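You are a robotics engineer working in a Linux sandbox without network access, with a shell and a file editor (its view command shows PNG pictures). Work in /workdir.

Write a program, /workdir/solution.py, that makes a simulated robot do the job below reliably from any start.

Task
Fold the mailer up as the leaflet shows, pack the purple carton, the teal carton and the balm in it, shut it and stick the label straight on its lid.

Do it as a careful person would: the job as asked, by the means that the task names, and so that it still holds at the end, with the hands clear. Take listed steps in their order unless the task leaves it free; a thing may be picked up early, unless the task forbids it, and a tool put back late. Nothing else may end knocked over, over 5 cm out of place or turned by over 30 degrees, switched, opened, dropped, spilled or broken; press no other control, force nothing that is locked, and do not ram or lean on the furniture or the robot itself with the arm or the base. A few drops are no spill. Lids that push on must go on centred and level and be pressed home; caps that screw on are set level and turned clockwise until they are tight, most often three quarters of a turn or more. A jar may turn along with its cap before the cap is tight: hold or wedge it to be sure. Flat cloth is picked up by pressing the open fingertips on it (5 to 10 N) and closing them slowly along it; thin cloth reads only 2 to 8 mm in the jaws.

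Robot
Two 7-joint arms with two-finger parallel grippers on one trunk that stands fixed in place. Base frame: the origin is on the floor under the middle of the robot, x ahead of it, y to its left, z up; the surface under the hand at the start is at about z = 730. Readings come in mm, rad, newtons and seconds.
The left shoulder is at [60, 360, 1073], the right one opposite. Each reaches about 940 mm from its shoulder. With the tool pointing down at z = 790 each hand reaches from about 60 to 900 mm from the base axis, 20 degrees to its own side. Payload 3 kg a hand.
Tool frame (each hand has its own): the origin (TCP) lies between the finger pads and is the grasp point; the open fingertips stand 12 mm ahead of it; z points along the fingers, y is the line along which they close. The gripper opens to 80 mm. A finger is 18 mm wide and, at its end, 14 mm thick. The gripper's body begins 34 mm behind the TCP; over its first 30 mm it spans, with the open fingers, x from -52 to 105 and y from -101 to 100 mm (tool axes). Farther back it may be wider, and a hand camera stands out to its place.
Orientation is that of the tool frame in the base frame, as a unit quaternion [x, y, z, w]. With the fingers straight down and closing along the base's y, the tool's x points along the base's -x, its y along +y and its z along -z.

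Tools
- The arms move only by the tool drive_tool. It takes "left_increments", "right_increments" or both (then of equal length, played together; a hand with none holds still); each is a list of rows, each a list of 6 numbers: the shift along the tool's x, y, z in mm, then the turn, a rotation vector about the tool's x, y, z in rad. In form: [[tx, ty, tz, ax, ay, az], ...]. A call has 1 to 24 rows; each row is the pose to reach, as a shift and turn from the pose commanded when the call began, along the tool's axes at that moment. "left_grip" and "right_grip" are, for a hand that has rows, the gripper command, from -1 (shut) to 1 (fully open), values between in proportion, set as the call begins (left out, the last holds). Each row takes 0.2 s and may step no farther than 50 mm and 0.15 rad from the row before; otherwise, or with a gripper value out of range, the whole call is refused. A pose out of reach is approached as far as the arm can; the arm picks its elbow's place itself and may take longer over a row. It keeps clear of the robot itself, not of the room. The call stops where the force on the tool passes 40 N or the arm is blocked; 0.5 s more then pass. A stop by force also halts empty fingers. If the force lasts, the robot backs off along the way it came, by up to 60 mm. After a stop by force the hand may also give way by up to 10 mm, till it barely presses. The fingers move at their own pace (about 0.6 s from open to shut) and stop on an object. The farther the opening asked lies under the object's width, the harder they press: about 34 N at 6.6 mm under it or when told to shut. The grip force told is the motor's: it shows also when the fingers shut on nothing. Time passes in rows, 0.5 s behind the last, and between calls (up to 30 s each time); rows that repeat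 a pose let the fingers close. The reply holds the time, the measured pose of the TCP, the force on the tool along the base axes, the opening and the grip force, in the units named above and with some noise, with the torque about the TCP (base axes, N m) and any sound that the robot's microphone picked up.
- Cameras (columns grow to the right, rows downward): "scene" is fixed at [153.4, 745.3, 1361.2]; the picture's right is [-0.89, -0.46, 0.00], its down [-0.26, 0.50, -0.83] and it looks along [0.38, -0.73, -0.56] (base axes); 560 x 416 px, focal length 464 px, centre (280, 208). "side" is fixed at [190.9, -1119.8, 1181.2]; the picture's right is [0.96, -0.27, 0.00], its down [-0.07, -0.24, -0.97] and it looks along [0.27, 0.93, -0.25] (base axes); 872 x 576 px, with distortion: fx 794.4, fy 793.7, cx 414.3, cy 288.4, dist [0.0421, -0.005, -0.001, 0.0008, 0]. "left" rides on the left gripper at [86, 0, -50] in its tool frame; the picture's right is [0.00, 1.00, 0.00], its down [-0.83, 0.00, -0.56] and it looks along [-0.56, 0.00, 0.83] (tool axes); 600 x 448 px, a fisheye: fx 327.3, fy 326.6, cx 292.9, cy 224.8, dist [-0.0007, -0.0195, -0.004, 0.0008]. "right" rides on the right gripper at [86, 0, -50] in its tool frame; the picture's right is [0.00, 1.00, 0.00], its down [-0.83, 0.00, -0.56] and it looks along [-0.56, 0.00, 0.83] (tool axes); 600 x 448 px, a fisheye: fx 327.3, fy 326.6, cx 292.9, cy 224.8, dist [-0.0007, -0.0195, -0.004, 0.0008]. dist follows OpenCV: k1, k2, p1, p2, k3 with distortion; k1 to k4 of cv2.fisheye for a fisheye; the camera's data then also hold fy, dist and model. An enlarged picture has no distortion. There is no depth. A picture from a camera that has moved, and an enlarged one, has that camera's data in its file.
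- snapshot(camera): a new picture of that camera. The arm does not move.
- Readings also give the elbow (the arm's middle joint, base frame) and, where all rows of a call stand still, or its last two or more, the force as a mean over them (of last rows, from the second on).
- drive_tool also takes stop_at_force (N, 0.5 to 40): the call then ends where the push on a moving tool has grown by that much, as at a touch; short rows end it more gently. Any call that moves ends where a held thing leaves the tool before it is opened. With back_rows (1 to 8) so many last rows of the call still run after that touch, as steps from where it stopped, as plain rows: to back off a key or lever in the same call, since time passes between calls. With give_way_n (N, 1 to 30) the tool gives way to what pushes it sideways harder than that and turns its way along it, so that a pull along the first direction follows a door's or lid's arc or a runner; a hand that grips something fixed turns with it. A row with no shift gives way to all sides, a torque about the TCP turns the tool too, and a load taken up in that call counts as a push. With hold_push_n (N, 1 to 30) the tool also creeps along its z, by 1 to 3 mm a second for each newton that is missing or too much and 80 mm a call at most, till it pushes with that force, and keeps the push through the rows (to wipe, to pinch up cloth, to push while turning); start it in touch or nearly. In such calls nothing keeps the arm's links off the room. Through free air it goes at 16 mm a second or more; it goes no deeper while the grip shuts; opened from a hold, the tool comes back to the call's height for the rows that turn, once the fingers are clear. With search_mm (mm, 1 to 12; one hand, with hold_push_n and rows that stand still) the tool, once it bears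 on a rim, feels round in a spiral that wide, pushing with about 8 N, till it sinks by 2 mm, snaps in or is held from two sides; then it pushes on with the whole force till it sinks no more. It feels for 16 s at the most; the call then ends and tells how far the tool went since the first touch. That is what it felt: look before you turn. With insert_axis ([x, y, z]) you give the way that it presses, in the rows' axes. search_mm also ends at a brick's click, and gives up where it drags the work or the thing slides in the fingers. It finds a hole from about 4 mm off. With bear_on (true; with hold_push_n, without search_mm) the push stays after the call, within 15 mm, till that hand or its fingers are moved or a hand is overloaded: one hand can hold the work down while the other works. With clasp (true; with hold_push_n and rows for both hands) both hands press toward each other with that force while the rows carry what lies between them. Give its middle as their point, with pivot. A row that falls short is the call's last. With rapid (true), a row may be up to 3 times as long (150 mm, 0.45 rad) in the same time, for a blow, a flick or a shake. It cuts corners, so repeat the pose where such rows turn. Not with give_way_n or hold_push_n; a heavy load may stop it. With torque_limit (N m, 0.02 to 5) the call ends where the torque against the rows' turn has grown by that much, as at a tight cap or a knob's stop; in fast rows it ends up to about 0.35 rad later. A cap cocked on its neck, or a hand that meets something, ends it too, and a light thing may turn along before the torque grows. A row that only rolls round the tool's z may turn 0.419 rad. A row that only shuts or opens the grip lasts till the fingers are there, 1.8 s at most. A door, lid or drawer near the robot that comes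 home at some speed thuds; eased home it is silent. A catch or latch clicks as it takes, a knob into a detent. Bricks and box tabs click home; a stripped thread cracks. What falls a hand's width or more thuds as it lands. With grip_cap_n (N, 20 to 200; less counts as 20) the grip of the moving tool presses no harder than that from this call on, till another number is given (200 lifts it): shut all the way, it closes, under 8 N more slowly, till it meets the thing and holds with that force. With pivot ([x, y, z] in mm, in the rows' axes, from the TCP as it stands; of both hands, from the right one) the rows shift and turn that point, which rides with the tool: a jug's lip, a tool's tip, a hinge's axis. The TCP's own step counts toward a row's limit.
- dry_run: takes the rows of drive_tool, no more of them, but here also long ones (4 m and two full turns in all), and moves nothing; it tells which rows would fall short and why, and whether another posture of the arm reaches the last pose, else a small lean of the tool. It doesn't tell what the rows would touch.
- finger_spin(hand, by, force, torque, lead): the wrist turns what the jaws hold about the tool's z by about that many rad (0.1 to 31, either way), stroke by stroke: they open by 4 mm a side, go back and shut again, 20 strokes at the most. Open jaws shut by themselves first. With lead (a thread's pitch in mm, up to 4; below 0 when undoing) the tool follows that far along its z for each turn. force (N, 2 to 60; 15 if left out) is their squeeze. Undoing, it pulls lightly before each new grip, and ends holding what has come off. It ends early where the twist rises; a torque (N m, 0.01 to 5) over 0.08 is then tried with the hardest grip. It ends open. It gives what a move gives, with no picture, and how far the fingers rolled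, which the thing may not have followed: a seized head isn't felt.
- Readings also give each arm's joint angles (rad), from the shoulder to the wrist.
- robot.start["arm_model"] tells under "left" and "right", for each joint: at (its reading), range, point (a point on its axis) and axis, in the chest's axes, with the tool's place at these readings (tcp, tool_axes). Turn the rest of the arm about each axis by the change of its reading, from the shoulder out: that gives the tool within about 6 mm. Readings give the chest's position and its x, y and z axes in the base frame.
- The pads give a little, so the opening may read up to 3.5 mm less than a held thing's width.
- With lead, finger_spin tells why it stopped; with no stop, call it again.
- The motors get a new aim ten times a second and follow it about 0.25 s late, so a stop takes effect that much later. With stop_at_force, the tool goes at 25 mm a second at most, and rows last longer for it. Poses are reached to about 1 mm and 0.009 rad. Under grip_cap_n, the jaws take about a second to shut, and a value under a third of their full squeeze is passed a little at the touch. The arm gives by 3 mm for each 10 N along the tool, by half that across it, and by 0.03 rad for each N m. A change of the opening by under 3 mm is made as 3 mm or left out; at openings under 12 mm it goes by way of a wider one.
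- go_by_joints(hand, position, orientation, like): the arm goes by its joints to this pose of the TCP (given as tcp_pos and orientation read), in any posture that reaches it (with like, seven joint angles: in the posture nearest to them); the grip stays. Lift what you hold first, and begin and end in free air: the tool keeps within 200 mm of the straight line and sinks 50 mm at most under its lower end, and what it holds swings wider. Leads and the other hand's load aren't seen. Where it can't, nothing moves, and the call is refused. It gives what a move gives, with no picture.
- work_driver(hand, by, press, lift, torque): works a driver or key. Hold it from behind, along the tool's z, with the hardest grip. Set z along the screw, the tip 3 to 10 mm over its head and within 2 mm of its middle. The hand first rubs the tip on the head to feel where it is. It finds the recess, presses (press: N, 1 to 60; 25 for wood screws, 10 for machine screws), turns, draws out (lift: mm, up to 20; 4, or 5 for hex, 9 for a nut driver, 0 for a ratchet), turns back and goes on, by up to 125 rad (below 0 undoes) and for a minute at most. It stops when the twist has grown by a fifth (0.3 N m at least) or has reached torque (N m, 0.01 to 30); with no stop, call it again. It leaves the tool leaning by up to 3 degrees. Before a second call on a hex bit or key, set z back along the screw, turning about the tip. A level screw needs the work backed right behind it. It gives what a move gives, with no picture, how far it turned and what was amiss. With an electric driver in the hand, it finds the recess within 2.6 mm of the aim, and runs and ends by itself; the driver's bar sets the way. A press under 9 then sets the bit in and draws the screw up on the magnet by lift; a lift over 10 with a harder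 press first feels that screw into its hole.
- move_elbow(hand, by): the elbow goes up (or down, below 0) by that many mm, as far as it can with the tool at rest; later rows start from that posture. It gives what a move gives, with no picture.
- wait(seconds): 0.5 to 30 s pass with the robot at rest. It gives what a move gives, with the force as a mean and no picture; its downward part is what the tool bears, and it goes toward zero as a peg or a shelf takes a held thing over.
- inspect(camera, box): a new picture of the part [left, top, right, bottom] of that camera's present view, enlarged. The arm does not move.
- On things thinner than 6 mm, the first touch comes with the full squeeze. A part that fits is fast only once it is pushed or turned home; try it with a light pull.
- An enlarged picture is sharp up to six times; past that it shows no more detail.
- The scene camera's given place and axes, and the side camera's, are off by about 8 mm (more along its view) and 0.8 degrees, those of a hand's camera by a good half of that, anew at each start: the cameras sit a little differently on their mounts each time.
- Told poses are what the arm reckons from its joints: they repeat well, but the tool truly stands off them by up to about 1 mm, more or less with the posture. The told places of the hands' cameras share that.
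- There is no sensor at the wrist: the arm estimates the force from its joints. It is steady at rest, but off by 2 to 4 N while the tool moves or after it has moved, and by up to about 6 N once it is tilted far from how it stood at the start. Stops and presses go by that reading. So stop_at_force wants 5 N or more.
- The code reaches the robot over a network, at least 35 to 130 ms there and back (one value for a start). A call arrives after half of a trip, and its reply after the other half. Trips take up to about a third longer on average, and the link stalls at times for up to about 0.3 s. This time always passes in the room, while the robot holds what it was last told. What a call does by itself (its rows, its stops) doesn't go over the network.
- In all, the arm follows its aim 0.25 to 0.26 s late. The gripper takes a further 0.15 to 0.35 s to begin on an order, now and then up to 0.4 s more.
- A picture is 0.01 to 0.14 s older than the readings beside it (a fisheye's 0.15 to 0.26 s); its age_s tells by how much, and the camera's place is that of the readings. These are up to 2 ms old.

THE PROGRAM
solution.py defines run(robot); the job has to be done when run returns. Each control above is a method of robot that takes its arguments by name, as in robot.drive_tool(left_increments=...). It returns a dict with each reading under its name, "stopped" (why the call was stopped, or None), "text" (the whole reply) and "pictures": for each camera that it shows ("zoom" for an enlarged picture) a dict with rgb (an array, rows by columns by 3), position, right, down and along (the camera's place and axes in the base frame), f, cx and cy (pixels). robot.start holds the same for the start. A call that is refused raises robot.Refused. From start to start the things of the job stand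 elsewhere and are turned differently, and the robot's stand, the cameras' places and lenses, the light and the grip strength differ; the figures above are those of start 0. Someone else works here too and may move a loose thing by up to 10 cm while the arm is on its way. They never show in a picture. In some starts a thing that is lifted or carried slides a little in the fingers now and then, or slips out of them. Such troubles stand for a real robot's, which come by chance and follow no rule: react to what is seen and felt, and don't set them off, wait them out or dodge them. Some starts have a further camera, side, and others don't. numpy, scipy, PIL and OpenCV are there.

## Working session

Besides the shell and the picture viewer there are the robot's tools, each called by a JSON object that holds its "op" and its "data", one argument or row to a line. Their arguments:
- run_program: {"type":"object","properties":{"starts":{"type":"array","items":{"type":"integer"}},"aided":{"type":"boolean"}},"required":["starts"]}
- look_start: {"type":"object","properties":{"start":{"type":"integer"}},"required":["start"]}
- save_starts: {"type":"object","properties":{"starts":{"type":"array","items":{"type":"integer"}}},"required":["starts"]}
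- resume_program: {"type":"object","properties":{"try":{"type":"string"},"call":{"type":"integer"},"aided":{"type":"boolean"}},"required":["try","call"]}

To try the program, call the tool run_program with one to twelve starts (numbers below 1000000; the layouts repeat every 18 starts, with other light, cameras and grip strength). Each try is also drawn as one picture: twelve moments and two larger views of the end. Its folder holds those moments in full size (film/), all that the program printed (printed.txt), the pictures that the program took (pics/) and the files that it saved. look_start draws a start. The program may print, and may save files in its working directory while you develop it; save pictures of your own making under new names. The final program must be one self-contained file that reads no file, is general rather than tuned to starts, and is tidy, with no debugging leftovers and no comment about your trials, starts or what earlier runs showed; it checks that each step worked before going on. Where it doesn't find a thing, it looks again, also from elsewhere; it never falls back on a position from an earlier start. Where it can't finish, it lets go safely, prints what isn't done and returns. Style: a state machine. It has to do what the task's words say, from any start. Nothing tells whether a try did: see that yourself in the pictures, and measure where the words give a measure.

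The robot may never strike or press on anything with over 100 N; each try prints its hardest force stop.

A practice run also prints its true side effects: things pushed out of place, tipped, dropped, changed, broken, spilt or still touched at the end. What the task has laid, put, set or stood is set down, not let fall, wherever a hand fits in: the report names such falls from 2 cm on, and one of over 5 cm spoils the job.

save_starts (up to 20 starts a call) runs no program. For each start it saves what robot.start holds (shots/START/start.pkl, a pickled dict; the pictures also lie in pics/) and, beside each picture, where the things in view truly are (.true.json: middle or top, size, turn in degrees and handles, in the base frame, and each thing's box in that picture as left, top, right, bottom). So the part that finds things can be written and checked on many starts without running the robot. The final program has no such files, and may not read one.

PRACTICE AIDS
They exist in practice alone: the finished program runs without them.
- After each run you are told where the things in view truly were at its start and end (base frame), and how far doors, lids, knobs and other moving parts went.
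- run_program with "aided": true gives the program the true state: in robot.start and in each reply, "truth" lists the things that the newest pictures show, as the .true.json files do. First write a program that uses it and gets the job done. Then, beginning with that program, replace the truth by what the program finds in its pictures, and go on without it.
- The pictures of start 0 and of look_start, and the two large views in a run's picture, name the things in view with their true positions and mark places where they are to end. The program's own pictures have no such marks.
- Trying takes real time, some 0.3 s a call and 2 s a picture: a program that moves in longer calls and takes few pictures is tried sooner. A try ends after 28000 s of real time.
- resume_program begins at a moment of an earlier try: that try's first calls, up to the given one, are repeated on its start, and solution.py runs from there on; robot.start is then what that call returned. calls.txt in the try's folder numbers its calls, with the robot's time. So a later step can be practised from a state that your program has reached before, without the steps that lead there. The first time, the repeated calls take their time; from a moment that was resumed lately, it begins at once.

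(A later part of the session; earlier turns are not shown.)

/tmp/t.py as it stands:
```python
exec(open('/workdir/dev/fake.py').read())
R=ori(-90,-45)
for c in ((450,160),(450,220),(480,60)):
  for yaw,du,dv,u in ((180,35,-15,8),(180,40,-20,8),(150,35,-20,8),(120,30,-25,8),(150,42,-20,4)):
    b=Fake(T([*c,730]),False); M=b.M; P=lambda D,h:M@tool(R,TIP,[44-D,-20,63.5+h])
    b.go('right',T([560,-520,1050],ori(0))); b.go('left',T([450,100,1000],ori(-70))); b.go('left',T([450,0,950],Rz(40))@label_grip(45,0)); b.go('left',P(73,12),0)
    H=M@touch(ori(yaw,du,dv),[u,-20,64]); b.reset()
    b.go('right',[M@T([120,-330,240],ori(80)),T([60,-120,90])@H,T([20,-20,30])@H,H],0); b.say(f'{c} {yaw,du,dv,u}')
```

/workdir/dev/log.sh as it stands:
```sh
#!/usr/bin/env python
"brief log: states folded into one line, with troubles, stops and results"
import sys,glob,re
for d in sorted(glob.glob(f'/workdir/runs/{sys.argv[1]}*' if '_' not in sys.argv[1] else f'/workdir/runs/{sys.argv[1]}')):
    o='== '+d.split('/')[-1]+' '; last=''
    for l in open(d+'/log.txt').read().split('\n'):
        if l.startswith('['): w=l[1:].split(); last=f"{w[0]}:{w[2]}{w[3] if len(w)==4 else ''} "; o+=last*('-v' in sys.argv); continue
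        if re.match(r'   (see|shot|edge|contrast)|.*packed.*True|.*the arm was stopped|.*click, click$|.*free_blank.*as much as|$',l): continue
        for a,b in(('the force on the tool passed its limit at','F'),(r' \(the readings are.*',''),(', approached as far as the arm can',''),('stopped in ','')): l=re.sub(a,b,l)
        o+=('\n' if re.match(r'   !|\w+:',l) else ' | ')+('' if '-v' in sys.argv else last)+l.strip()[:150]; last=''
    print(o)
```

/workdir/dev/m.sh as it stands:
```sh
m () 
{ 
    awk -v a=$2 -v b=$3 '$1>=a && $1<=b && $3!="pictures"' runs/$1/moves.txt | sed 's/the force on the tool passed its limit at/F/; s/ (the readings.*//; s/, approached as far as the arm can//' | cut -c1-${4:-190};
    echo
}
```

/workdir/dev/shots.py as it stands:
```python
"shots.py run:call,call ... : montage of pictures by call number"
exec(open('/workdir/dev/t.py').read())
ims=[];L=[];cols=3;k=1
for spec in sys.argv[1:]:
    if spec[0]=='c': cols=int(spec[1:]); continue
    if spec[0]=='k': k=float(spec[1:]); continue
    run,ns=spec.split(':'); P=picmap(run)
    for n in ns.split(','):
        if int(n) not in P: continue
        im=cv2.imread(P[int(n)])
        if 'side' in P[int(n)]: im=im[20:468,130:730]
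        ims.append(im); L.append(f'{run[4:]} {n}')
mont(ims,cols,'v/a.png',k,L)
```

{"op": "run_program", "data": {
  "starts": [2,5,7,8,12,13,15,4],
  "aided": true
}}

```text
start 2: the program ran to its end; ended at 229 s after 171 calls; force stops 5, the hardest at 70 N; side effects: none; picture: runs/089_start2/film.png
truly, at the start (base frame, mm): mailer middle [456.0, 146.0, 731.0], turned -96.0 degrees; purple carton middle [748.0, -180.0, 749.0], turned -102.0 degrees; mailer inside top [460.0, 145.0, 733.0], turned -96.0 degrees; teal carton middle [693.0, -165.0, 749.0], turned -105.0 degrees; balm middle [639.0, -151.0, 747.0], turned -108.0 degrees; label middle [453.0, -208.0, 805.0], turned -58.0 degrees; mailer left lid wing middle [651.0, 237.0, 731.0], turned to 0.0 degrees (shut 90.0, open 0.0); mailer left back ear middle [559.0, 258.0, 731.0], turned to 0.0 degrees (shut 90.0, open 0.0); mailer lid middle [639.0, 127.0, 731.0], turned to -0.0 degrees (shut 90.0, open 0.0); mailer left wall top middle [472.0, 310.0, 731.0], turned to 0.0 degrees (shut 90.0, open 0.0); mailer left outer wall middle [469.0, 275.0, 731.0], turned to 0.0 degrees (shut 90.0, open 0.0); mailer left inner wall middle [476.0, 344.0, 731.0], turned to 0.0 degrees (shut 90.0, open 0.0); mailer back wall middle [548.0, 136.0, 731.0], turned to -0.0 degrees (shut 90.0, open 0.0); pink towel middle [608.0, 485.0, 753.0], its own corners [[664.0, 573.0, 733.0], [552.0, 499.0, 732.0], [489.0, 439.0, 733.0], [775.0, 494.0, 733.0]], 30% lying open; label feeder middle [486.0, -188.0, 767.0], turned -58.0 degrees; mailer tuck flap middle [726.0, 119.0, 731.0], turned to -0.0 degrees (shut 90.0, open 0.0)
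truly, at the end (base frame, mm): mailer middle [433.0, 138.0, 737.0], turned -89.0 degrees; purple carton middle [748.0, -180.0, 749.0], turned -102.0 degrees; mailer inside top [437.0, 138.0, 738.0], turned -89.0 degrees; teal carton middle [693.0, -165.0, 749.0], turned -105.0 degrees; balm middle [639.0, -151.0, 747.0], turned -108.0 degrees; label middle [453.0, -208.0, 805.0], turned -58.0 degrees; mailer right front ear middle [369.0, 15.0, 773.0], turned to -13.1 degrees (shut 90.0, open 0.0); mailer left front ear middle [363.0, 258.0, 773.0], turned to -13.1 degrees (shut 90.0, open 0.0); mailer right inner wall middle [438.0, -61.0, 737.0], turned to -0.0 degrees (shut 90.0, open 0.0); label feeder middle [486.0, -188.0, 767.0], turned -58.0 degrees; mailer left inner wall middle [428.0, 337.0, 738.0], turned to -0.1 degrees (shut 90.0, open 0.0); mailer right wall top middle [437.0, -27.0, 737.0], turned to 0.0 degrees (shut 90.0, open 0.0); mailer left wall top middle [429.0, 303.0, 738.0], turned to -0.1 degrees (shut 90.0, open 0.0); mailer right outer wall middle [436.0, 8.0, 737.0], turned to 0.2 degrees (shut 90.0, open 0.0); mailer left outer wall middle [430.0, 268.0, 737.0], turned to 0.4 degrees (shut 90.0, open 0.0); mailer left back ear middle [522.0, 262.0, 732.0], turned to 1.2 degrees (shut 90.0, open 0.0)
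truly, parts that move: mailer left lid wing turns from 90 (shut) to 0 (open) degrees: 0 at the start, 0 to 1.2 on the way, 1.2 at the end; mailer left back ear turns from 90 (shut) to 0 (open) degrees: 0 at the start, 0 to 1.2 on the way, 1.2 at the end; mailer lid turns from 90 (shut) to 0 (open) degrees: -0 at the start, -0.7 to 0.1 on the way, -0.7 at the end; mailer left wall top turns from 90 (shut) to 0 (open) degrees: 0 at the start, -0.1 to 0.1 on the way, -0.1 at the end; mailer left outer wall turns from 90 (shut) to 0 (open) degrees: 0 at the start, 0 to 1.6 on the way, 0.4 at the end; mailer left inner wall turns from 90 (shut) to 0 (open) degrees: 0 at the start, -0.1 to 0 on the way, -0.1 at the end; mailer back wall turns from 90 (shut) to 0 (open) degrees: -0 at the start, -0.1 to 9.5 on the way, 5.6 at the end; mailer tuck flap turns from 90 (shut) to 0 (open) degrees: -0 at the start, -0 to 0.4 on the way, 0.4 at the end

start 5: the program ran to its end; ended at 791 s after 505 calls; force stops 1, the hardest at 40 N; side effects: none; picture: runs/089_start5/film.png
truly, at the start (base frame, mm): mailer middle [439.0, 159.0, 731.0], turned -68.0 degrees; purple carton middle [555.0, -172.0, 749.0], turned 75.0 degrees; mailer inside top [442.0, 160.0, 733.0], turned -68.0 degrees; teal carton middle [610.0, -189.0, 749.0], turned 73.0 degrees; balm middle [663.0, -206.0, 747.0], turned 70.0 degrees; label middle [307.0, -256.0, 805.0], turned -74.0 degrees; mailer back wall middle [525.0, 194.0, 731.0], turned to -0.0 degrees (shut 90.0, open 0.0); mailer right back ear middle [569.0, 80.0, 732.0], turned to 0.0 degrees (shut 90.0, open 0.0); mailer right outer wall middle [487.0, 38.0, 732.0], turned to 0.0 degrees (shut 90.0, open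 0.0); mailer right wall top middle [500.0, 6.0, 732.0], turned to 0.0 degrees (shut 90.0, open 0.0); mailer lid middle [610.0, 228.0, 731.0], turned to 0.0 degrees (shut 90.0, open 0.0); mailer right lid wing middle [652.0, 126.0, 732.0], turned to 0.0 degrees (shut 90.0, open 0.0); goods board middle [610.0, -189.0, 733.0], turned 73.0 degrees; mailer right inner wall middle [513.0, -26.0, 732.0], turned to -0.0 degrees (shut 90.0, open 0.0); mailer front wall middle [353.0, 124.0, 731.0], turned to 0.0 degrees (shut 90.0, open 0.0); mailer right front ear middle [399.0, 11.0, 732.0], turned to 0.0 degrees (shut 90.0, open 0.0)
truly, at the end (base frame, mm): mailer middle [459.0, 117.0, 731.0], turned -90.0 degrees; purple carton middle [462.0, 73.0, 746.0], turned 0.0 degrees; mailer inside top [463.0, 117.0, 733.0], turned -90.0 degrees; teal carton middle [609.0, -189.0, 749.0], turned 73.0 degrees; balm middle [663.0, -206.0, 747.0], turned 70.0 degrees; label middle [307.0, -256.0, 805.0], turned -74.0 degrees; goods board middle [609.0, -189.0, 733.0], turned 73.0 degrees; mailer right lid wing middle [579.0, 32.0, 825.0], turned to 94.9 degrees (shut 90.0, open 0.0); swatch stick middle [592.0, -418.0, 748.0], turned 91.0 degrees; swatch stick middle [629.0, -418.0, 748.0], turned 89.0 degrees; swatch stick middle [558.0, -418.0, 748.0], turned 90.0 degrees; swatch stick middle [663.0, -418.0, 748.0], turned 90.0 degrees; mailer right wall top middle [459.0, 21.0, 795.0], turned to 79.8 degrees (shut 90.0, open 0.0); mailer right back ear middle [493.0, 22.0, 762.0], turned to 89.5 degrees (shut 90.0, open 0.0); swatch stick middle [524.0, -418.0, 748.0], turned 89.0 degrees; swatch stick middle [697.0, -418.0, 748.0], turned 91.0 degrees
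truly, parts that move: mailer back wall turns from 90 (shut) to 0 (open) degrees: -0 at the start, -0 to 139 on the way, 89 at the end; mailer right back ear turns from 90 (shut) to 0 (open) degrees: 0 at the start, -8.6 to 139.7 on the way, 89.5 at the end; mailer right outer wall turns from 90 (shut) to 0 (open) degrees: 0 at the start, -0.2 to 90.4 on the way, 89.6 at the end; mailer right wall top turns from 90 (shut) to 0 (open) degrees: 0 at the start, -0.2 to 98.2 on the way, 79.8 at the end; mailer lid turns from 90 (shut) to 0 (open) degrees: 0 at the start, -140 to 0 on the way, -82.3 at the end; mailer right lid wing turns from 90 (shut) to 0 (open) degrees: 0 at the start, 0 to 171.1 on the way, 94.9 at the end; mailer right inner wall turns from 90 (shut) to 0 (open) degrees: -0 at the start, -0 to 110.6 on the way, 99.4 at the end; mailer front wall turns from 90 (shut) to 0 (open) degrees: 0 at the start, 0 to 146.4 on the way, 89.2 at the end

start 7: the program ran to its end; ended at 836 s after 494 calls; force stops 1, the hardest at 40 N; side effects: none; picture: runs/089_start7/film.png
truly, at the start (base frame, mm): mailer middle [431.0, 128.0, 731.0], turned -104.0 degrees; purple carton middle [702.0, -55.0, 749.0], turned -11.0 degrees; mailer inside top [435.0, 127.0, 733.0], turned -104.0 degrees; teal carton middle [689.0, -111.0, 749.0], turned -13.0 degrees; balm middle [677.0, -165.0, 747.0], turned -16.0 degrees; label middle [449.0, -166.0, 805.0], turned -117.0 degrees; mailer left back ear middle [550.0, 224.0, 731.0], turned to 0.0 degrees (shut 90.0, open 0.0); mailer left lid wing middle [638.0, 189.0, 731.0], turned to 0.0 degrees (shut 90.0, open 0.0); mailer left outer wall middle [463.0, 254.0, 731.0], turned to 0.0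 degrees (shut 90.0, open 0.0); mailer left wall top middle [471.0, 287.0, 731.0], turned to 0.0 degrees (shut 90.0, open 0.0); swatch stick middle [608.0, -368.0, 748.0], turned 90.0 degrees; swatch stick middle [642.0, -368.0, 748.0], turned 91.0 degrees; swatch stick middle [574.0, -368.0, 748.0], turned 89.0 degrees; label feeder middle [483.0, -183.0, 767.0], turned -117.0 degrees; mailer left inner wall middle [480.0, 321.0, 731.0], turned to 0.0 degrees (shut 90.0, open 0.0); swatch stick middle [679.0, -368.0, 748.0], turned 89.0 degrees
truly, at the end (base frame, mm): mailer middle [455.0, 131.0, 731.0], turned -90.0 degrees; label middle [457.0, 114.0, 794.0], turned -90.0 degrees; mailer left wall top middle [455.0, 226.0, 795.0], turned to 82.0 degrees (shut 90.0, open 0.0); mailer right wall top middle [455.0, 36.0, 795.0], turned to 81.3 degrees (shut 90.0, open 0.0); label feeder middle [483.0, -183.0, 767.0], turned -117.0 degrees; mailer left lid wing middle [456.0, 218.0, 769.0], turned to 89.5 degrees (shut 90.0, open 0.0); mailer left outer wall middle [455.0, 230.0, 763.0], turned to 89.6 degrees (shut 90.0, open 0.0); mailer right outer wall middle [455.0, 33.0, 763.0], turned to 89.6 degrees (shut 90.0, open 0.0); mailer right lid wing middle [456.0, 46.0, 769.0], turned to 94.8 degrees (shut 90.0, open 0.0); mailer left inner wall middle [455.0, 223.0, 764.0], turned to 97.3 degrees (shut 90.0, open 0.0); mailer right inner wall middle [455.0, 40.0, 765.0], turned to 98.0 degrees (shut 90.0, open 0.0); mailer lid middle [456.0, 131.0, 792.0], turned to 91.5 degrees (shut 90.0, open 0.0); pink towel middle [558.0, 485.0, 753.0], its own corners [[614.0, 573.0, 733.0], [502.0, 499.0, 732.0], [437.0, 438.0, 733.0], [725.0, 494.0, 733.0]], 30% lying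 open; mailer back wall middle [516.0, 131.0, 763.0], turned to 90.7 degrees (shut 90.0, open 0.0); mailer front wall middle [393.0, 131.0, 763.0], turned to 89.4 degrees (shut 90.0, open 0.0); goods board middle [689.0, -111.0, 733.0], turned -13.0 degrees
truly, parts that move: mailer left back ear turns from 90 (shut) to 0 (open) degrees: 0 at the start, -7.6 to 139.8 on the way, 89.6 at the end; mailer left lid wing turns from 90 (shut) to 0 (open) degrees: 0 at the start, 0 to 172 on the way, 89.5 at the end; mailer left outer wall turns from 90 (shut) to 0 (open) degrees: 0 at the start, -0.7 to 90.4 on the way, 89.6 at the end; mailer left wall top turns from 90 (shut) to 0 (open) degrees: 0 at the start, -0.3 to 98.7 on the way, 82 at the end; mailer left inner wall turns from 90 (shut) to 0 (open) degrees: 0 at the start, 0 to 107.5 on the way, 97.3 at the end; mailer left front ear turns from 90 (shut) to 0 (open) degrees: -0 at the start, -10 to 137.8 on the way, 89.5 at the end; mailer right inner wall turns from 90 (shut) to 0 (open) degrees: 0 at the start, 0 to 109.6 on the way, 98 at the end; mailer right wall top turns from 90 (shut) to 0 (open) degrees: 0 at the start, -0.2 to 98.3 on the way, 81.3 at the end

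start 8: the program ran to its end; ended at 930 s after 566 calls; force stops 4, the hardest at 59 N; side effects: none; picture: runs/089_start8/film.png
truly, at the start (base frame, mm): mailer middle [404.0, 192.0, 731.0], turned -79.0 degrees; purple carton middle [751.0, -213.0, 749.0], turned -114.0 degrees; mailer inside top [408.0, 193.0, 733.0], turned -79.0 degrees; teal carton middle [700.0, -188.0, 749.0], turned -116.0 degrees; balm middle [649.0, -163.0, 747.0], turned -119.0 degrees; label middle [370.0, -193.0, 805.0], turned -63.0 degrees; mailer lid middle [586.0, 226.0, 731.0], turned to 0.0 degrees (shut 90.0, open 0.0); swatch stick middle [608.0, -368.0, 748.0], turned 90.0 degrees; mailer right lid wing middle [607.0, 118.0, 731.0], turned to 0.0 degrees (shut 90.0, open 0.0); swatch stick middle [642.0, -368.0, 748.0], turned 91.0 degrees; swatch stick middle [574.0, -368.0, 748.0], turned 89.0 degrees; mailer tuck flap middle [672.0, 242.0, 731.0], turned to -0.0 degrees (shut 90.0, open 0.0); swatch stick middle [679.0, -368.0, 748.0], turned 89.0 degrees; mailer back wall middle [496.0, 209.0, 731.0], turned to -0.0 degrees (shut 90.0, open 0.0); swatch stick middle [713.0, -368.0, 748.0], turned 90.0 degrees; stick rest middle [660.0, -370.0, 737.0], turned -90.0 degrees
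truly, at the end (base frame, mm): mailer inside top [455.0, 113.0, 733.0], turned -91.0 degrees; label middle [370.0, -193.0, 805.0], turned -63.0 degrees; pink towel middle [558.0, 485.0, 753.0], its own corners [[614.0, 573.0, 733.0], [502.0, 499.0, 732.0], [434.0, 426.0, 733.0], [725.0, 494.0, 733.0]], 30% lying open; fan stand middle [625.0, -585.0, 762.0], turned -90.0 degrees; swatch stick middle [574.0, -368.0, 748.0], turned 89.0 degrees; swatch stick middle [608.0, -368.0, 748.0], turned 90.0 degrees; swatch stick middle [642.0, -368.0, 748.0], turned 91.0 degrees; binding post middle [735.0, -495.0, 764.0], turned -90.0 degrees; swatch stick middle [572.0, -802.0, 748.0], turned -91.0 degrees; stick rest middle [660.0, -370.0, 737.0], turned -90.0 degrees; swatch stick middle [608.0, -802.0, 748.0], turned -90.0 degrees; swatch stick middle [679.0, -368.0, 748.0], turned 89.0 degrees; spacer collar middle [760.0, -585.0, 734.0], turned -90.0 degrees; swatch stick middle [644.0, -802.0, 748.0], turned -89.0 degrees; swatch stick middle [713.0, -368.0, 748.0], turned 90.0 degrees; stick rest middle [660.0, -800.0, 737.0], turned -90.0 degrees
truly, parts that move: mailer lid turns from 90 (shut) to 0 (open) degrees: 0 at the start, -140 to 91.2 on the way, 91.2 at the end; mailer right lid wing turns from 90 (shut) to 0 (open) degrees: 0 at the start, 0 to 170.9 on the way, 95.4 at the end; mailer tuck flap turns from 90 (shut) to 0 (open) degrees: -0 at the start, -0 to 126.4 on the way, 88.4 at the end; mailer back wall turns from 90 (shut) to 0 (open) degrees: -0 at the start, -0.1 to 138.1 on the way, 91 at the end; mailer left outer wall turns from 90 (shut) to 0 (open) degrees: 0 at the start, -2 to 90.4 on the way, 89.6 at the end; mailer left wall top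 turns from 90 (shut) to 0 (open) degrees: 0 at the start, -0.3 to 98.5 on the way, 81.1 at the end; mailer left back ear turns from 90 (shut) to 0 (open) degrees: 0 at the start, -6.8 to 139.9 on the way, 89.6 at the end; mailer right inner wall turns from 90 (shut) to 0 (open) degrees: 0 at the start, 0 to 109.2 on the way, 98.4 at the end

start 12: the program ran to its end; ended at 790 s after 493 calls; force stops 0; side effects: none; picture: runs/089_start12/film.png
truly, at the start (base frame, mm): mailer middle [495.0, 188.0, 731.0], turned -66.0 degrees; purple carton middle [752.0, -180.0, 749.0], turned -146.0 degrees; mailer inside top [498.0, 189.0, 733.0], turned -66.0 degrees; teal carton middle [722.0, -132.0, 749.0], turned -148.0 degrees; balm middle [693.0, -84.0, 747.0], turned -151.0 degrees; label middle [419.0, -147.0, 805.0], turned -108.0 degrees; swatch stick middle [624.0, -318.0, 748.0], turned 89.0 degrees; mailer back wall middle [580.0, 225.0, 731.0], turned to -0.0 degrees (shut 90.0, open 0.0); label feeder middle [455.0, -159.0, 767.0], turned -108.0 degrees; swatch stick middle [658.0, -318.0, 748.0], turned 90.0 degrees; mailer front wall middle [410.0, 150.0, 731.0], turned to 0.0 degrees (shut 90.0, open 0.0); mailer left outer wall middle [442.0, 307.0, 731.0], turned to 0.0 degrees (shut 90.0, open 0.0); swatch stick middle [691.0, -318.0, 748.0], turned 91.0 degrees; mailer left back ear middle [529.0, 337.0, 731.0], turned to 0.0 degrees (shut 90.0, open 0.0); mailer left front ear middle [361.0, 263.0, 731.0], turned to -0.0 degrees (shut 90.0, open 0.0); mailer right outer wall middle [547.0, 69.0, 731.0], turned to 0.0 degrees (shut 90.0, open 0.0)
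truly, at the end (base frame, mm): label middle [452.0, 125.0, 794.0], turned -89.0 degrees; mailer left wall top middle [449.0, 238.0, 795.0], turned to 83.8 degrees (shut 90.0, open 0.0); mailer right wall top middle [452.0, 47.0, 795.0], turned to 81.0 degrees (shut 90.0, open 0.0); label feeder middle [455.0, -159.0, 767.0], turned -108.0 degrees; mailer left lid wing middle [450.0, 229.0, 769.0], turned to 90.0 degrees (shut 90.0, open 0.0); mailer left outer wall middle [449.0, 241.0, 763.0], turned to 89.6 degrees (shut 90.0, open 0.0); mailer right outer wall middle [452.0, 44.0, 763.0], turned to 89.6 degrees (shut 90.0, open 0.0); mailer right lid wing middle [453.0, 58.0, 769.0], turned to 95.3 degrees (shut 90.0, open 0.0); mailer left inner wall middle [449.0, 234.0, 764.0], turned to 95.5 degrees (shut 90.0, open 0.0); mailer right inner wall middle [452.0, 51.0, 765.0], turned to 98.2 degrees (shut 90.0, open 0.0); mailer lid middle [451.0, 142.0, 792.0], turned to 91.5 degrees (shut 90.0, open 0.0); mailer back wall middle [511.0, 143.0, 763.0], turned to 90.7 degrees (shut 90.0, open 0.0); mailer front wall middle [389.0, 141.0, 763.0], turned to 89.4 degrees (shut 90.0, open 0.0); pink towel middle [608.0, 535.0, 753.0], its own corners [[664.0, 623.0, 733.0], [552.0, 549.0, 732.0], [489.0, 489.0, 733.0], [775.0, 544.0, 733.0]], 30% lying open; goods board middle [722.0, -132.0, 733.0], turned -148.0 degrees; swatch stick middle [624.0, -318.0, 748.0], turned 89.0 degrees
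truly, parts that move: mailer back wall turns from 90 (shut) to 0 (open) degrees: -0 at the start, -0 to 139.6 on the way, 90.7 at the end; mailer front wall turns from 90 (shut) to 0 (open) degrees: 0 at the start, 0 to 145 on the way, 89.4 at the end; mailer left outer wall turns from 90 (shut) to 0 (open) degrees: 0 at the start, -0.3 to 90.4 on the way, 89.6 at the end; mailer left back ear turns from 90 (shut) to 0 (open) degrees: 0 at the start, -10 to 139.7 on the way, 89.6 at the end; mailer left front ear turns from 90 (shut) to 0 (open) degrees: -0 at the start, -9.4 to 139.5 on the way, 89.5 at the end; mailer right outer wall turns from 90 (shut) to 0 (open) degrees: 0 at the start, -1.7 to 90.4 on the way, 89.6 at the end; mailer left wall top turns from 90 (shut) to 0 (open) degrees: 0 at the start, -0.2 to 98.4 on the way, 83.8 at the end; mailer left inner wall turns from 90 (shut) to 0 (open) degrees: 0 at the start, 0 to 104.4 on the way, 95.5 at the end

start 13: the program ran to its end; ended at 280 s after 173 calls; force stops 6, the hardest at 66 N; side effects: mani towel was pushed out of place; picture: runs/089_start13/film.png
truly, at the start (base frame, mm): mailer middle [452.0, 232.0, 732.0], turned -106.0 degrees; purple carton middle [698.0, -30.0, 749.0], turned -73.0 degrees; mailer inside top [455.0, 231.0, 733.0], turned -106.0 degrees; teal carton middle [643.0, -45.0, 749.0], turned -75.0 degrees; balm middle [589.0, -60.0, 747.0], turned -78.0 degrees; label middle [372.0, -163.0, 805.0], turned -82.0 degrees; goods board middle [643.0, -45.0, 733.0], turned -75.0 degrees; label feeder middle [410.0, -158.0, 767.0], turned -82.0 degrees; swatch stick middle [608.0, -318.0, 748.0], turned 90.0 degrees; swatch stick middle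 [574.0, -318.0, 748.0], turned 89.0 degrees; swatch stick middle [642.0, -318.0, 748.0], turned 91.0 degrees; swatch stick middle [679.0, -318.0, 748.0], turned 89.0 degrees; mailer back wall middle [541.0, 206.0, 732.0], turned to -0.1 degrees (shut 90.0, open 0.0); mailer left outer wall middle [488.0, 357.0, 732.0], turned to 1.0 degrees (shut 90.0, open 0.0); mailer front wall middle [362.0, 258.0, 732.0], turned to -0.0 degrees (shut 90.0, open 0.0); swatch stick middle [713.0, -318.0, 748.0], turned 90.0 degrees
truly, at the end (base frame, mm): mailer middle [370.0, 264.0, 734.0], turned -135.0 degrees; purple carton middle [698.0, -32.0, 749.0], turned -70.0 degrees; mailer inside top [372.0, 261.0, 735.0], turned -135.0 degrees; teal carton middle [644.0, -49.0, 749.0], turned -73.0 degrees; balm middle [590.0, -66.0, 747.0], turned -76.0 degrees; label middle [372.0, -163.0, 805.0], turned -82.0 degrees; mailer left inner wall middle [509.0, 405.0, 737.0], turned to 0.9 degrees (shut 90.0, open 0.0); mailer left front ear middle [390.0, 415.0, 736.0], turned to 0.2 degrees (shut 90.0, open 0.0); mailer left wall top middle [485.0, 381.0, 732.0], turned to 11.8 degrees (shut 90.0, open 0.0); mailer left outer wall middle [461.0, 356.0, 733.0], turned to -4.4 degrees (shut 90.0, open 0.0); mailer left back ear middle [521.0, 286.0, 736.0], turned to 0.2 degrees (shut 90.0, open 0.0); mailer front wall middle [304.0, 329.0, 734.0], turned to 0.0 degrees (shut 90.0, open 0.0); pink towel middle [596.0, 614.0, 748.0], its own corners [[637.0, 689.0, 730.0], [516.0, 651.0, 733.0], [475.0, 597.0, 744.0], [753.0, 532.0, 733.0]], 31% lying open; fan stand middle [625.0, -535.0, 762.0], turned -90.0 degrees; mailer back wall middle [436.0, 198.0, 733.0], turned to -0.2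 degrees (shut 90.0, open 0.0); mailer left lid wing middle [579.0, 212.0, 735.0], turned to 0.4 degrees (shut 90.0, open 0.0)
truly, parts that move: mailer back wall turns from 90 (shut) to 0 (open) degrees: -0.1 at the start, -0.6 to -0 on the way, -0.2 at the end; mailer left outer wall turns from 90 (shut) to 0 (open) degrees: 1 at the start, -21.8 to 3.8 on the way, -4.4 at the end; mailer front wall turns from 90 (shut) to 0 (open) degrees: -0 at the start, -0 to 0.3 on the way, 0 at the end; mailer left front ear turns from 90 (shut) to 0 (open) degrees: -0 at the start, -0 to 1.3 on the way, 0.2 at the end; mailer right inner wall turns from 90 (shut) to 0 (open) degrees: -0 at the start, -0.1 to -0 on the way, -0.1 at the end; mailer left wall top turns from 90 (shut) to 0 (open) degrees: 1.3 at the start, 1 to 17.3 on the way, 11.8 at the end; mailer right front ear turns from 90 (shut) to 0 (open) degrees: 0.1 at the start, 0.1 to 1.3 on the way, 0.3 at the end; mailer right outer wall turns from 90 (shut) to 0 (open) degrees: 0.2 at the start, -0 to 2 on the way, 0.6 at the end

start 15: the program ran to its end; ended at 842 s after 526 calls; force stops 1, the hardest at 65 N; side effects: none; picture: runs/089_start15/film.png
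truly, at the start (base frame, mm): mailer middle [534.0, 110.0, 731.0], turned -74.0 degrees; purple carton middle [611.0, -195.0, 749.0], turned 68.0 degrees; mailer inside top [538.0, 111.0, 733.0], turned -74.0 degrees; teal carton middle [663.0, -218.0, 749.0], turned 66.0 degrees; balm middle [714.0, -242.0, 747.0], turned 63.0 degrees; label middle [411.0, -248.0, 805.0], turned -93.0 degrees; label feeder middle [449.0, -250.0, 767.0], turned -93.0 degrees; goods board middle [663.0, -218.0, 733.0], turned 66.0 degrees; swatch stick middle [624.0, -418.0, 748.0], turned 89.0 degrees; swatch stick middle [658.0, -418.0, 748.0], turned 90.0 degrees; swatch stick middle [692.0, -418.0, 748.0], turned 91.0 degrees; mailer front wall middle [445.0, 85.0, 731.0], turned to 0.0 degrees (shut 90.0, open 0.0); swatch stick middle [729.0, -418.0, 748.0], turned 89.0 degrees; stick rest middle [710.0, -420.0, 737.0], turned -90.0 degrees; mailer right inner wall middle [589.0, -82.0, 731.0], turned to 0.0 degrees (shut 90.0, open 0.0); mailer back wall middle [624.0, 135.0, 731.0], turned to -0.0 degrees (shut 90.0, open 0.0)
truly, at the end (base frame, mm): mailer middle [456.0, 114.0, 731.0], turned -91.0 degrees; label middle [457.0, 96.0, 794.0], turned -91.0 degrees; mailer left wall top middle [457.0, 209.0, 795.0], turned to 89.4 degrees (shut 90.0, open 0.0); mailer right wall top middle [454.0, 19.0, 795.0], turned to 87.9 degrees (shut 90.0, open 0.0); mailer left lid wing middle [458.0, 201.0, 769.0], turned to 89.3 degrees (shut 90.0, open 0.0); mailer left outer wall middle [457.0, 212.0, 763.0], turned to 89.6 degrees (shut 90.0, open 0.0); mailer right outer wall middle [454.0, 15.0, 763.0], turned to 89.6 degrees (shut 90.0, open 0.0); mailer left inner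 wall middle [457.0, 205.0, 764.0], turned to 89.9 degrees (shut 90.0, open 0.0); mailer right lid wing middle [455.0, 29.0, 769.0], turned to 94.9 degrees (shut 90.0, open 0.0); mailer right inner wall middle [454.0, 22.0, 764.0], turned to 91.4 degrees (shut 90.0, open 0.0); label feeder middle [449.0, -250.0, 767.0], turned -93.0 degrees; mailer lid middle [456.0, 114.0, 792.0], turned to 91.5 degrees (shut 90.0, open 0.0); pink towel middle [608.0, 435.0, 753.0], its own corners [[664.0, 523.0, 733.0], [552.0, 449.0, 732.0], [489.0, 389.0, 733.0], [775.0, 444.0, 733.0]], 30% lying open; mailer back wall middle [517.0, 113.0, 763.0], turned to 90.7 degrees (shut 90.0, open 0.0); mailer tuck flap middle [397.0, 115.0, 762.0], turned to 88.1 degrees (shut 90.0, open 0.0); mailer front wall middle [394.0, 115.0, 763.0], turned to 89.4 degrees (shut 90.0, open 0.0)
truly, parts that move: mailer front wall turns from 90 (shut) to 0 (open) degrees: 0 at the start, 0 to 144.7 on the way, 89.4 at the end; mailer right inner wall turns from 90 (shut) to 0 (open) degrees: 0 at the start, 0 to 108.6 on the way, 91.4 at the end; mailer back wall turns from 90 (shut) to 0 (open) degrees: -0 at the start, -0 to 139.2 on the way, 90.7 at the end; mailer left front ear turns from 90 (shut) to 0 (open) degrees: -0 at the start, -8.8 to 136.8 on the way, 89.5 at the end; mailer left inner wall turns from 90 (shut) to 0 (open) degrees: 0 at the start, 0 to 103.4 on the way, 89.9 at the end; mailer left wall top turns from 90 (shut) to 0 (open) degrees: 0 at the start, -0.2 to 98.8 on the way, 89.4 at the end; mailer right front ear turns from 90 (shut) to 0 (open) degrees: -0 at the start, -23 to 139 on the way, 89.5 at the end; mailer left outer wall turns from 90 (shut) to 0 (open) degrees: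 0 at the start, -1.3 to 90.4 on the way, 89.6 at the end

start 4: the program ran to its end; ended at 1024 s after 642 calls; force stops 3, the hardest at 66 N; side effects: none; picture: runs/089_start4/film.png
truly, at the start (base frame, mm): mailer middle [452.0, 220.0, 732.0], turned 18.0 degrees; purple carton middle [682.0, -126.0, 749.0], turned -138.0 degrees; mailer inside top [450.0, 223.0, 733.0], turned 18.0 degrees; teal carton middle [646.0, -82.0, 749.0], turned -140.0 degrees; balm middle [610.0, -39.0, 747.0], turned -143.0 degrees; label middle [395.0, -142.0, 805.0], turned -112.0 degrees; label feeder middle [430.0, -157.0, 767.0], turned -112.0 degrees; swatch stick middle [524.0, -318.0, 748.0], turned 89.0 degrees; swatch stick middle [558.0, -318.0, 748.0], turned 90.0 degrees; swatch stick middle [592.0, -318.0, 748.0], turned 91.0 degrees; mailer back wall middle [423.0, 308.0, 732.0], turned to 0.7 degrees (shut 90.0, open 0.0); goods board middle [646.0, -82.0, 733.0], turned -140.0 degrees; swatch stick middle [629.0, -318.0, 748.0], turned 89.0 degrees; mailer right outer wall middle [575.0, 259.0, 732.0], turned to -0.3 degrees (shut 90.0, open 0.0); mailer front wall middle [480.0, 131.0, 732.0], turned to -0.0 degrees (shut 90.0, open 0.0); stick rest middle [610.0, -320.0, 737.0], turned -90.0 degrees
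truly, at the end (base frame, mm): mailer middle [456.0, 139.0, 731.0], turned -89.0 degrees; label middle [460.0, 121.0, 794.0], turned -89.0 degrees; mailer left wall top middle [454.0, 234.0, 795.0], turned to 82.6 degrees (shut 90.0, open 0.0); mailer right wall top middle [457.0, 44.0, 795.0], turned to 81.4 degrees (shut 90.0, open 0.0); mailer left lid wing middle [455.0, 226.0, 769.0], turned to 89.5 degrees (shut 90.0, open 0.0); mailer left outer wall middle [454.0, 238.0, 763.0], turned to 89.6 degrees (shut 90.0, open 0.0); mailer right outer wall middle [457.0, 41.0, 763.0], turned to 89.6 degrees (shut 90.0, open 0.0); mailer left inner wall middle [454.0, 230.0, 764.0], turned to 96.7 degrees (shut 90.0, open 0.0); mailer right lid wing middle [458.0, 54.0, 769.0], turned to 94.2 degrees (shut 90.0, open 0.0); label feeder middle [428.0, -164.0, 767.0], turned -110.0 degrees; mailer right inner wall middle [457.0, 48.0, 765.0], turned to 97.9 degrees (shut 90.0, open 0.0); mailer lid middle [456.0, 139.0, 792.0], turned to 91.5 degrees (shut 90.0, open 0.0); goods board middle [646.0, -82.0, 733.0], turned -140.0 degrees; mailer back wall middle [517.0, 140.0, 763.0], turned to 90.7 degrees (shut 90.0, open 0.0); pink towel middle [555.0, 530.0, 747.0], its own corners [[562.0, 648.0, 733.0], [503.0, 559.0, 734.0], [448.0, 455.0, 735.0], [699.0, 445.0, 733.0]], 37% lying open; mailer tuck flap middle [397.0, 138.0, 762.0], turned to 88.1 degrees (shut 90.0, open 0.0)
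truly, parts that move: mailer back wall turns from 90 (shut) to 0 (open) degrees: 0.7 at the start, -0.1 to 138.5 on the way, 90.7 at the end; mailer right outer wall turns from 90 (shut) to 0 (open) degrees: -0.3 at the start, -0.3 to 90.4 on the way, 89.6 at the end; mailer front wall turns from 90 (shut) to 0 (open) degrees: -0 at the start, -0 to 146.8 on the way, 89.4 at the end; mailer left back ear turns from 90 (shut) to 0 (open) degrees: 0 at the start, -7.6 to 140.3 on the way, 89.6 at the end; mailer lid turns from 90 (shut) to 0 (open) degrees: 1.2 at the start, -140 to 91.5 on the way, 91.5 at the end; mailer left outer wall turns from 90 (shut) to 0 (open) degrees: 0.2 at the start, -4.7 to 90.4 on the way, 89.6 at the end; mailer left lid wing turns from 90 (shut) to 0 (open) degrees: -0 at the start, -0 to 171.3 on the way, 89.5 at the end; mailer left wall top turns from 90 (shut) to 0 (open) degrees: -0 at the start, -0.1 to 99.5 on the way, 82.6 at the end
```

```bash
cd /workdir; dev/log.sh 089
```

```text
== 089_start12  | 470:press_label stuck [-10.6 -16.2] 1.0 | 486:check stuck [16.5 -16.0] 0.0 | label [2.4 -17.3 64.0] turn 0.1439159441931963 2 [792.0, 796.0] | towel [] [[608.0, 535.0, 753.0]] | END [493 789s/1662]
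== 089_start13 
16:free_blank ! 23 drag 254 row 10 (left hand): F 40 N | cloth 31 2 [558.0, 535.0, 753.0]
31:pull_off_cloth ! 41 pull_off_cloth 224 row 10 (right hand): F 40 N
! 44 pull_off_cloth 224 row 6 (right hand): F 48 N
! 47 pull_off_cloth 224 row 7 (right hand): F 51 N
! 50 pull_off_cloth 224 row 24 (right hand): F 64 N
! 53 pull_off_cloth 224 row 6 (right hand): F 66 N
64:pull_off_cloth ! 82 withdraw 97 right hand out of reach: row 2 (row 2: the arm would meet the other arm; short by 3.0 mm and 0.0 rad)
pull_off_cloth: a pose is out of reach
! 86 release 45 right hand out of reach: row 1 (row 1: the arm would meet the other arm; short by 24.0 mm and 0.0 rad)
! 87 release 47 right hand out of reach: row 1
! 88 release 48 right hand out of reach: row 1 (row 1: the arm would meet the other arm; short by 38.0 mm and 0.0 rad)
pull_off_cloth: a pose is out of reach
! 90 release 45 right hand out of reach: row 1 (row 1: the arm would meet the other arm; short by 25.0 mm and 0.0 rad)
! 91 release 47 right hand out of reach: row 1
97:pull_off_cloth ! 104 withdraw 97 right hand out of reach: row 2 (row 2: the arm would meet the other arm; short by 11.0 mm and 0.0 rad)
pull_off_cloth: a pose is out of reach
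! 108 release 45 right hand out of reach: row 1 (row 1: the arm would meet the other arm; short by 25.0 mm and 0.0 rad)
! 109 release 47 right hand out of reach: row 1
116:pull_off_cloth ! 134 withdraw 97 right hand out of reach: row 3 (row 3: the arm would meet the other arm; short by 39.0 mm and 0.0 rad)
pull_off_cloth: a pose is out of reach
! 138 release 45 right hand out of reach: row 1 (row 1: the arm would meet the other arm; short by 25.0 mm and 0.0 rad)
! 139 release 47 right hand out of reach: row 1
146:pull_off_cloth ! 164 withdraw 97 right hand out of reach: row 3 (row 3: the arm would meet the other arm; short by 38.0 mm and 0.0 rad)
pull_off_cloth: a pose is out of reach
! 168 release 45 right hand out of reach: row 1 (row 1: the arm would meet the other arm; short by 25.0 mm and 0.0 rad)
! 169 release 47 right hand out of reach: row 1 | Not done: pull off cloth, and the steps after it. | towel [] [[596.0, 614.0, 748.0]] | END [172 280s/999]
== 089_start15 
72:fold_wings fold_wings: a wing does not rise
116:fold_back ! 124 carry_lid 365 row 6 (right hand): F 65 N | 504:press_label stuck [16.0 -18.0] 0.0 | 520:check stuck [15.5 -18.2] 1.0 | label [2.9 -17.4 64.0] turn -0.14068936379962338 2 [792.0, 796.0] | towel [] [[608.0, 435.0, 753.0]] | END [526 842s/1696]
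== 089_start2 
29:fold_front fold_front: the front wall does not stand
53:fold_front ! 58 fold_front 273 row 2 (right hand): F 70 N
! 62 fold_front 276 row 3 (right hand): F 52 N
! 64 fold_front 276 row 8 (right hand): F 42 N
76:fold_front fold_front: the front wall does not stand
101:fold_front ! 109 fold_front 276 row 3 (right hand): F 52 N
! 111 fold_front 276 row 8 (right hand): F 43 N
123:fold_front fold_front: the front wall does not stand
149:fold_front fold_front: the front wall does not stand | Not done: fold front, and the steps after it. | towel [[608.0, 485.0, 753.0]] [[608.0, 485.0, 753.0]] | END [171 228s/429]
== 089_start4  | 16:free_blank cloth 30 1 [504.0, 492.0, 746.0]
30:pull_off_cloth ! 41 pull_off_cloth 224 row 17 (right hand): F 40 N | cloth 53 1 [504.0, 492.0, 746.0] | 53:free_blank cloth 67 2 [524.0, 499.0, 744.0] | 67:pull_off_cloth cloth 87 0 [524.0, 499.0, 744.0]
87:slide_to_edge ! 120 drag 254 row 3 (left hand): F 64 N
! 176 drag 254 row 3 (left hand): F 66 N | 619:press_label stuck [4.0 -18.0] 0.0 | 635:check stuck [17.5 -18.0] 0.0 | label [4.2 -16.8 64.0] turn 0.05179899547056266 2 [792.0, 796.0] | towel [] [[555.0, 530.0, 747.0]] | END [642 1024s/2665]
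== 089_start5  | 16:free_blank cloth 30 0 [507.0, 435.0, 753.0]
309:roll_side1 ! 317 roll_side 459 row 7 (left hand): F 40 N
369:lay_in0 ! 370 lay_in 558 row 4 (right hand): the held thing left the tool; the commanded pose is now the measured one | 380:pick0 packed purple carton False 0.00 (array([91.1, -298.1, 19.0]), 80.0, 0)
410:pick1 pick: the teal carton is gone
425:pick1 pick: the teal carton is gone
442:pick1 pick: the teal carton is gone
458:pick1 pick: the teal carton is gone
475:pick1 pick: the teal carton is gone
492:pick1 pick: the teal carton is gone | Not done: pick, and the steps after it. | towel [] [[507.0, 435.0, 753.0]] | END [505 791s/1463]
== 089_start7 
87:fold_back ! 113 carry_lid 365 row 4 (right hand): F 40 N | 472:press_label stuck [15.4 -15.7] 1.0 | 488:check stuck [15.5 -16.2] 1.0 | label [3.1 -16.7 64.0] turn -0.06776900486414661 2 [792.0, 796.0] | towel [] [[558.0, 485.0, 753.0]] | END [494 835s/1806]
== 089_start8 
29:fold_front fold_front: the front wall does not stand
56:fold_front ! 64 fold_front 276 row 3 (right hand): F 51 N
! 66 fold_front 276 row 8 (right hand): F 42 N
116:fold_back ! 124 carry_lid 365 row 6 (right hand): F 59 N
271:roll_side-1 ! 279 roll_side 459 row 7 (right hand): F 40 N
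472:take_label ! 477 take_label 684 left hand out of reach: row 6 (row 6: the arm would meet the other arm; short by 18.0 mm and 0.122 rad)
take_label: a pose is out of reach
! 481 release 45 left hand out of reach: row 1 (row 1: the arm would meet the other arm; short by 14.0 mm and 0.0 rad)
! 482 release 47 left hand out of reach: row 1
487:take_label ! 492 take_label 684 left hand out of reach: row 6 (row 6: the arm would meet the other arm; short by 18.0 mm and 0.122 rad)
take_label: a pose is out of reach
! 496 release 45 left hand out of reach: row 1 (row 1: the arm would meet the other arm; short by 15.0 mm and 0.0 rad)
! 497 release 47 left hand out of reach: row 1
504:take_label ! 509 take_label 684 left hand out of reach: row 5 (row 5: the arm would meet the other arm; short by 10.0 mm and 0.07 rad)
take_label: a pose is out of reach
! 513 release 45 left hand out of reach: row 1 (row 1: the arm would meet the other arm; short by 14.0 mm and 0.0 rad)
! 514 release 47 left hand out of reach: row 1
520:take_label ! 525 take_label 684 left hand out of reach: row 5 (row 5: the arm would meet the other arm; short by 10.0 mm and 0.07 rad)
take_label: a pose is out of reach
! 529 release 45 left hand out of reach: row 1 (row 1: the arm would meet the other arm; short by 12.0 mm and 0.0 rad)
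! 530 release 47 left hand out of reach: row 1
537:take_label ! 542 take_label 684 left hand out of reach: row 6 (row 6: the arm would meet the other arm; short by 4.0 mm and 0.017 rad)
take_label: a pose is out of reach
! 546 release 45 left hand out of reach: row 1 (row 1: the arm would meet the other arm; short by 17.0 mm and 0.0 rad)
! 547 release 47 left hand out of reach: row 1
553:take_label ! 558 take_label 684 left hand out of reach: row 6 (row 6: the arm would meet the other arm; short by 4.0 mm and 0.017 rad)
take_label: a pose is out of reach
! 562 release 45 left hand out of reach: row 1 (row 1: the arm would meet the other arm; short by 25.0 mm and 0.0 rad)
! 563 release 47 left hand out of reach: row 1 | Not done: take label, and the steps after it. | towel [] [[558.0, 485.0, 753.0]] | END [566 929s/1859]
```

```bash
cd /workdir && head -22 runs/089_start2/log.txt | cut -c1-150; grep -A6 "29 .*fold_front" runs/089_start8/log.txt | cut -c1-150; . dev/m.sh; m 089_start2 30 46; grep -h -B1 -A1 "] fold_front" runs/089_start{4,5,7,12,15}/log.txt | grep see; python dev/shots.py 089_start2:31,32,43,44,45,46,47,48 c4 k.8
```

```text
[0 0s/0] survey
   edge 345.2 label [454.1 -205.8 31.0] blank [455.0 146.2 -5.7] [456.0, 146.0, 731.0] -6.0 [-2.4 -4.4 4.3 0.2 0.1 0.1] [7.6 -4.0 -0.6 0.2 0.3 -0.1]
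[16 15s/31] free_blank
[16 15s/31] slide_to_edge
   see 29 [452.9 150.5 -1.9] s0.87 d0.3 err[-1.1 1.5 0.1]
[29 32s/64] fold_front
   see 47 [454.0 150.2 -0.6] s0.80 d0.4 err[-1.0 1.2 0.4] F=31 lfe=1/-10 rfe=0/-10
   shot 49
fold_front: the front wall does not stand
   see 53 [454.0 150.5 -0.7] s0.81 d0.4 err[-1.0 1.5 0.3] lfe=3/-10 rfe=0/-10
[53 67s/136] fold_front
   ! 58 fold_front 273 stopped in row 2 (right hand): the force on the tool passed its limit at 70 N (the readings are from after the stop); the comma
   ! 62 fold_front 276 stopped in row 3 (right hand): the force on the tool passed its limit at 52 N (the readings are from after the stop); the comma
   ! 64 fold_front 276 stopped in row 8 (right hand): the force on the tool passed its limit at 42 N (the readings are from after the stop); the comma
   shot 66
fold_front: the arm was stopped: stopped in row 8 (right hand): the force on the tool passed its limit at 42 N (the readings are from after the stop);
   see 76 [456.2 150.0 -1.3] s0.81 d0.4 err[-0.8 1.0 -0.3] F=31 lfe=4/-10 rfe=1/-10
[76 94s/190] fold_front
   see 93 [455.2 150.4 -1.1] s0.80 d0.4 err[-0.8 1.4 -0.1] F=22 lfe=5/-13 rfe=2/-13
   shot 95
fold_front: the front wall does not stand
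   see 101 [455.1 150.4 -1.1] s0.80 d0.4 err[-0.9 1.4 -0.1] lfe=7/-13 rfe=2/-13
[29 36s/69] fold_front
   see 48 [401.5 164.6 4.1] s0.82 d0.4 err[-1.5 0.6 0.1] F=31 lfe=1/-10 rfe=0/-10
   shot 50
fold_front: the front wall does not stand
   see 56 [401.4 164.4 4.1] s0.82 d0.4 err[-1.6 0.4 0.1] lfe=3/-10 rfe=0/-10
[56 75s/148] fold_front
   ! 64 fold_front 276 stopped in row 3 (right hand): the force on the tool passed its limit at 51 N (the readings are from after the stop); the comma
30 35 fold_front 272  L[92 46 88] F[-1 0 0] w80.0 R[-102 -40 79] F[0 0 1] w56.2
34 38 fold_front 273  L[91 46 17] F[0 1 0] w80.0 R[-103 -40 19] F[1 -1 0] w56.2
35 39 fold_front 274  L[91 47 14] F[-1 2 0] w80.0
36 40 fold_front 274  L[91 46 7] F[1 -2 19] w79.6
37 42 fold_front 276  R[-94 -40 -1] F[-4 0 3] w56.6
38 48 fold_front 278  R[-14 -42 49] F[-3 0 5] w56.2
39 49 fold_front 278  R[3 -41 37] F[-5 -2 15] w56.6
40 56 fold_front 279 
41 58 fold_front 280  R[-57 -41 65] F[1 -1 0] w56.2
42 59 fold_front 281  L[89 48 89] F[-1 1 1] w80.0 R[-57 -41 154] F[1 -2 0] w56.2
43 62 withdraw 97  L[33 200 261] F[1 -1 -1] w80.0 R[47 -201 260] F[-1 -1 0] w80.0
44 63 withdraw 100  R[47 -200 260] F[-1 -1 0] w80.0 q[0.36, 0.04, 0.26, 2.22, -0.01, 0.89, -0.77]

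   see 184 [354.1 179.8 2.1] s0.99 d0.4 err[0.1 -1.2 0.1]
   see 202 [353.3 180.1 2.9] s1.00 d0.3 err[-0.7 -1.9 -0.1] F=86
   see 54 [358.6 118.3 2.3] s0.91 d0.3 err[-1.4 0.3 0.3]
   see 71 [357.1 118.6 2.9] s0.91 d0.3 err[-1.9 0.6 -0.1] F=86
   see 29 [402.1 163.4 -2.9] s0.98 d0.3 err[-1.9 0.4 0.1]
   see 48 [402.0 163.4 -2.3] s0.99 d0.4 err[-2.0 0.4 -0.3] F=85
   see 41 [453.9 175.6 1.5] s0.92 d0.3 err[-1.1 1.6 -0.5]
   see 58 [454.6 176.1 2.5] s0.96 d0.3 err[-1.4 2.1 -0.5] F=84
   see 41 [457.0 125.2 1.0] s0.93 d0.3 err[-2.0 1.2 -0.0]
   see 59 [457.8 124.7 2.1] s0.98 d0.4 err[-1.2 0.7 0.1] F=84
```

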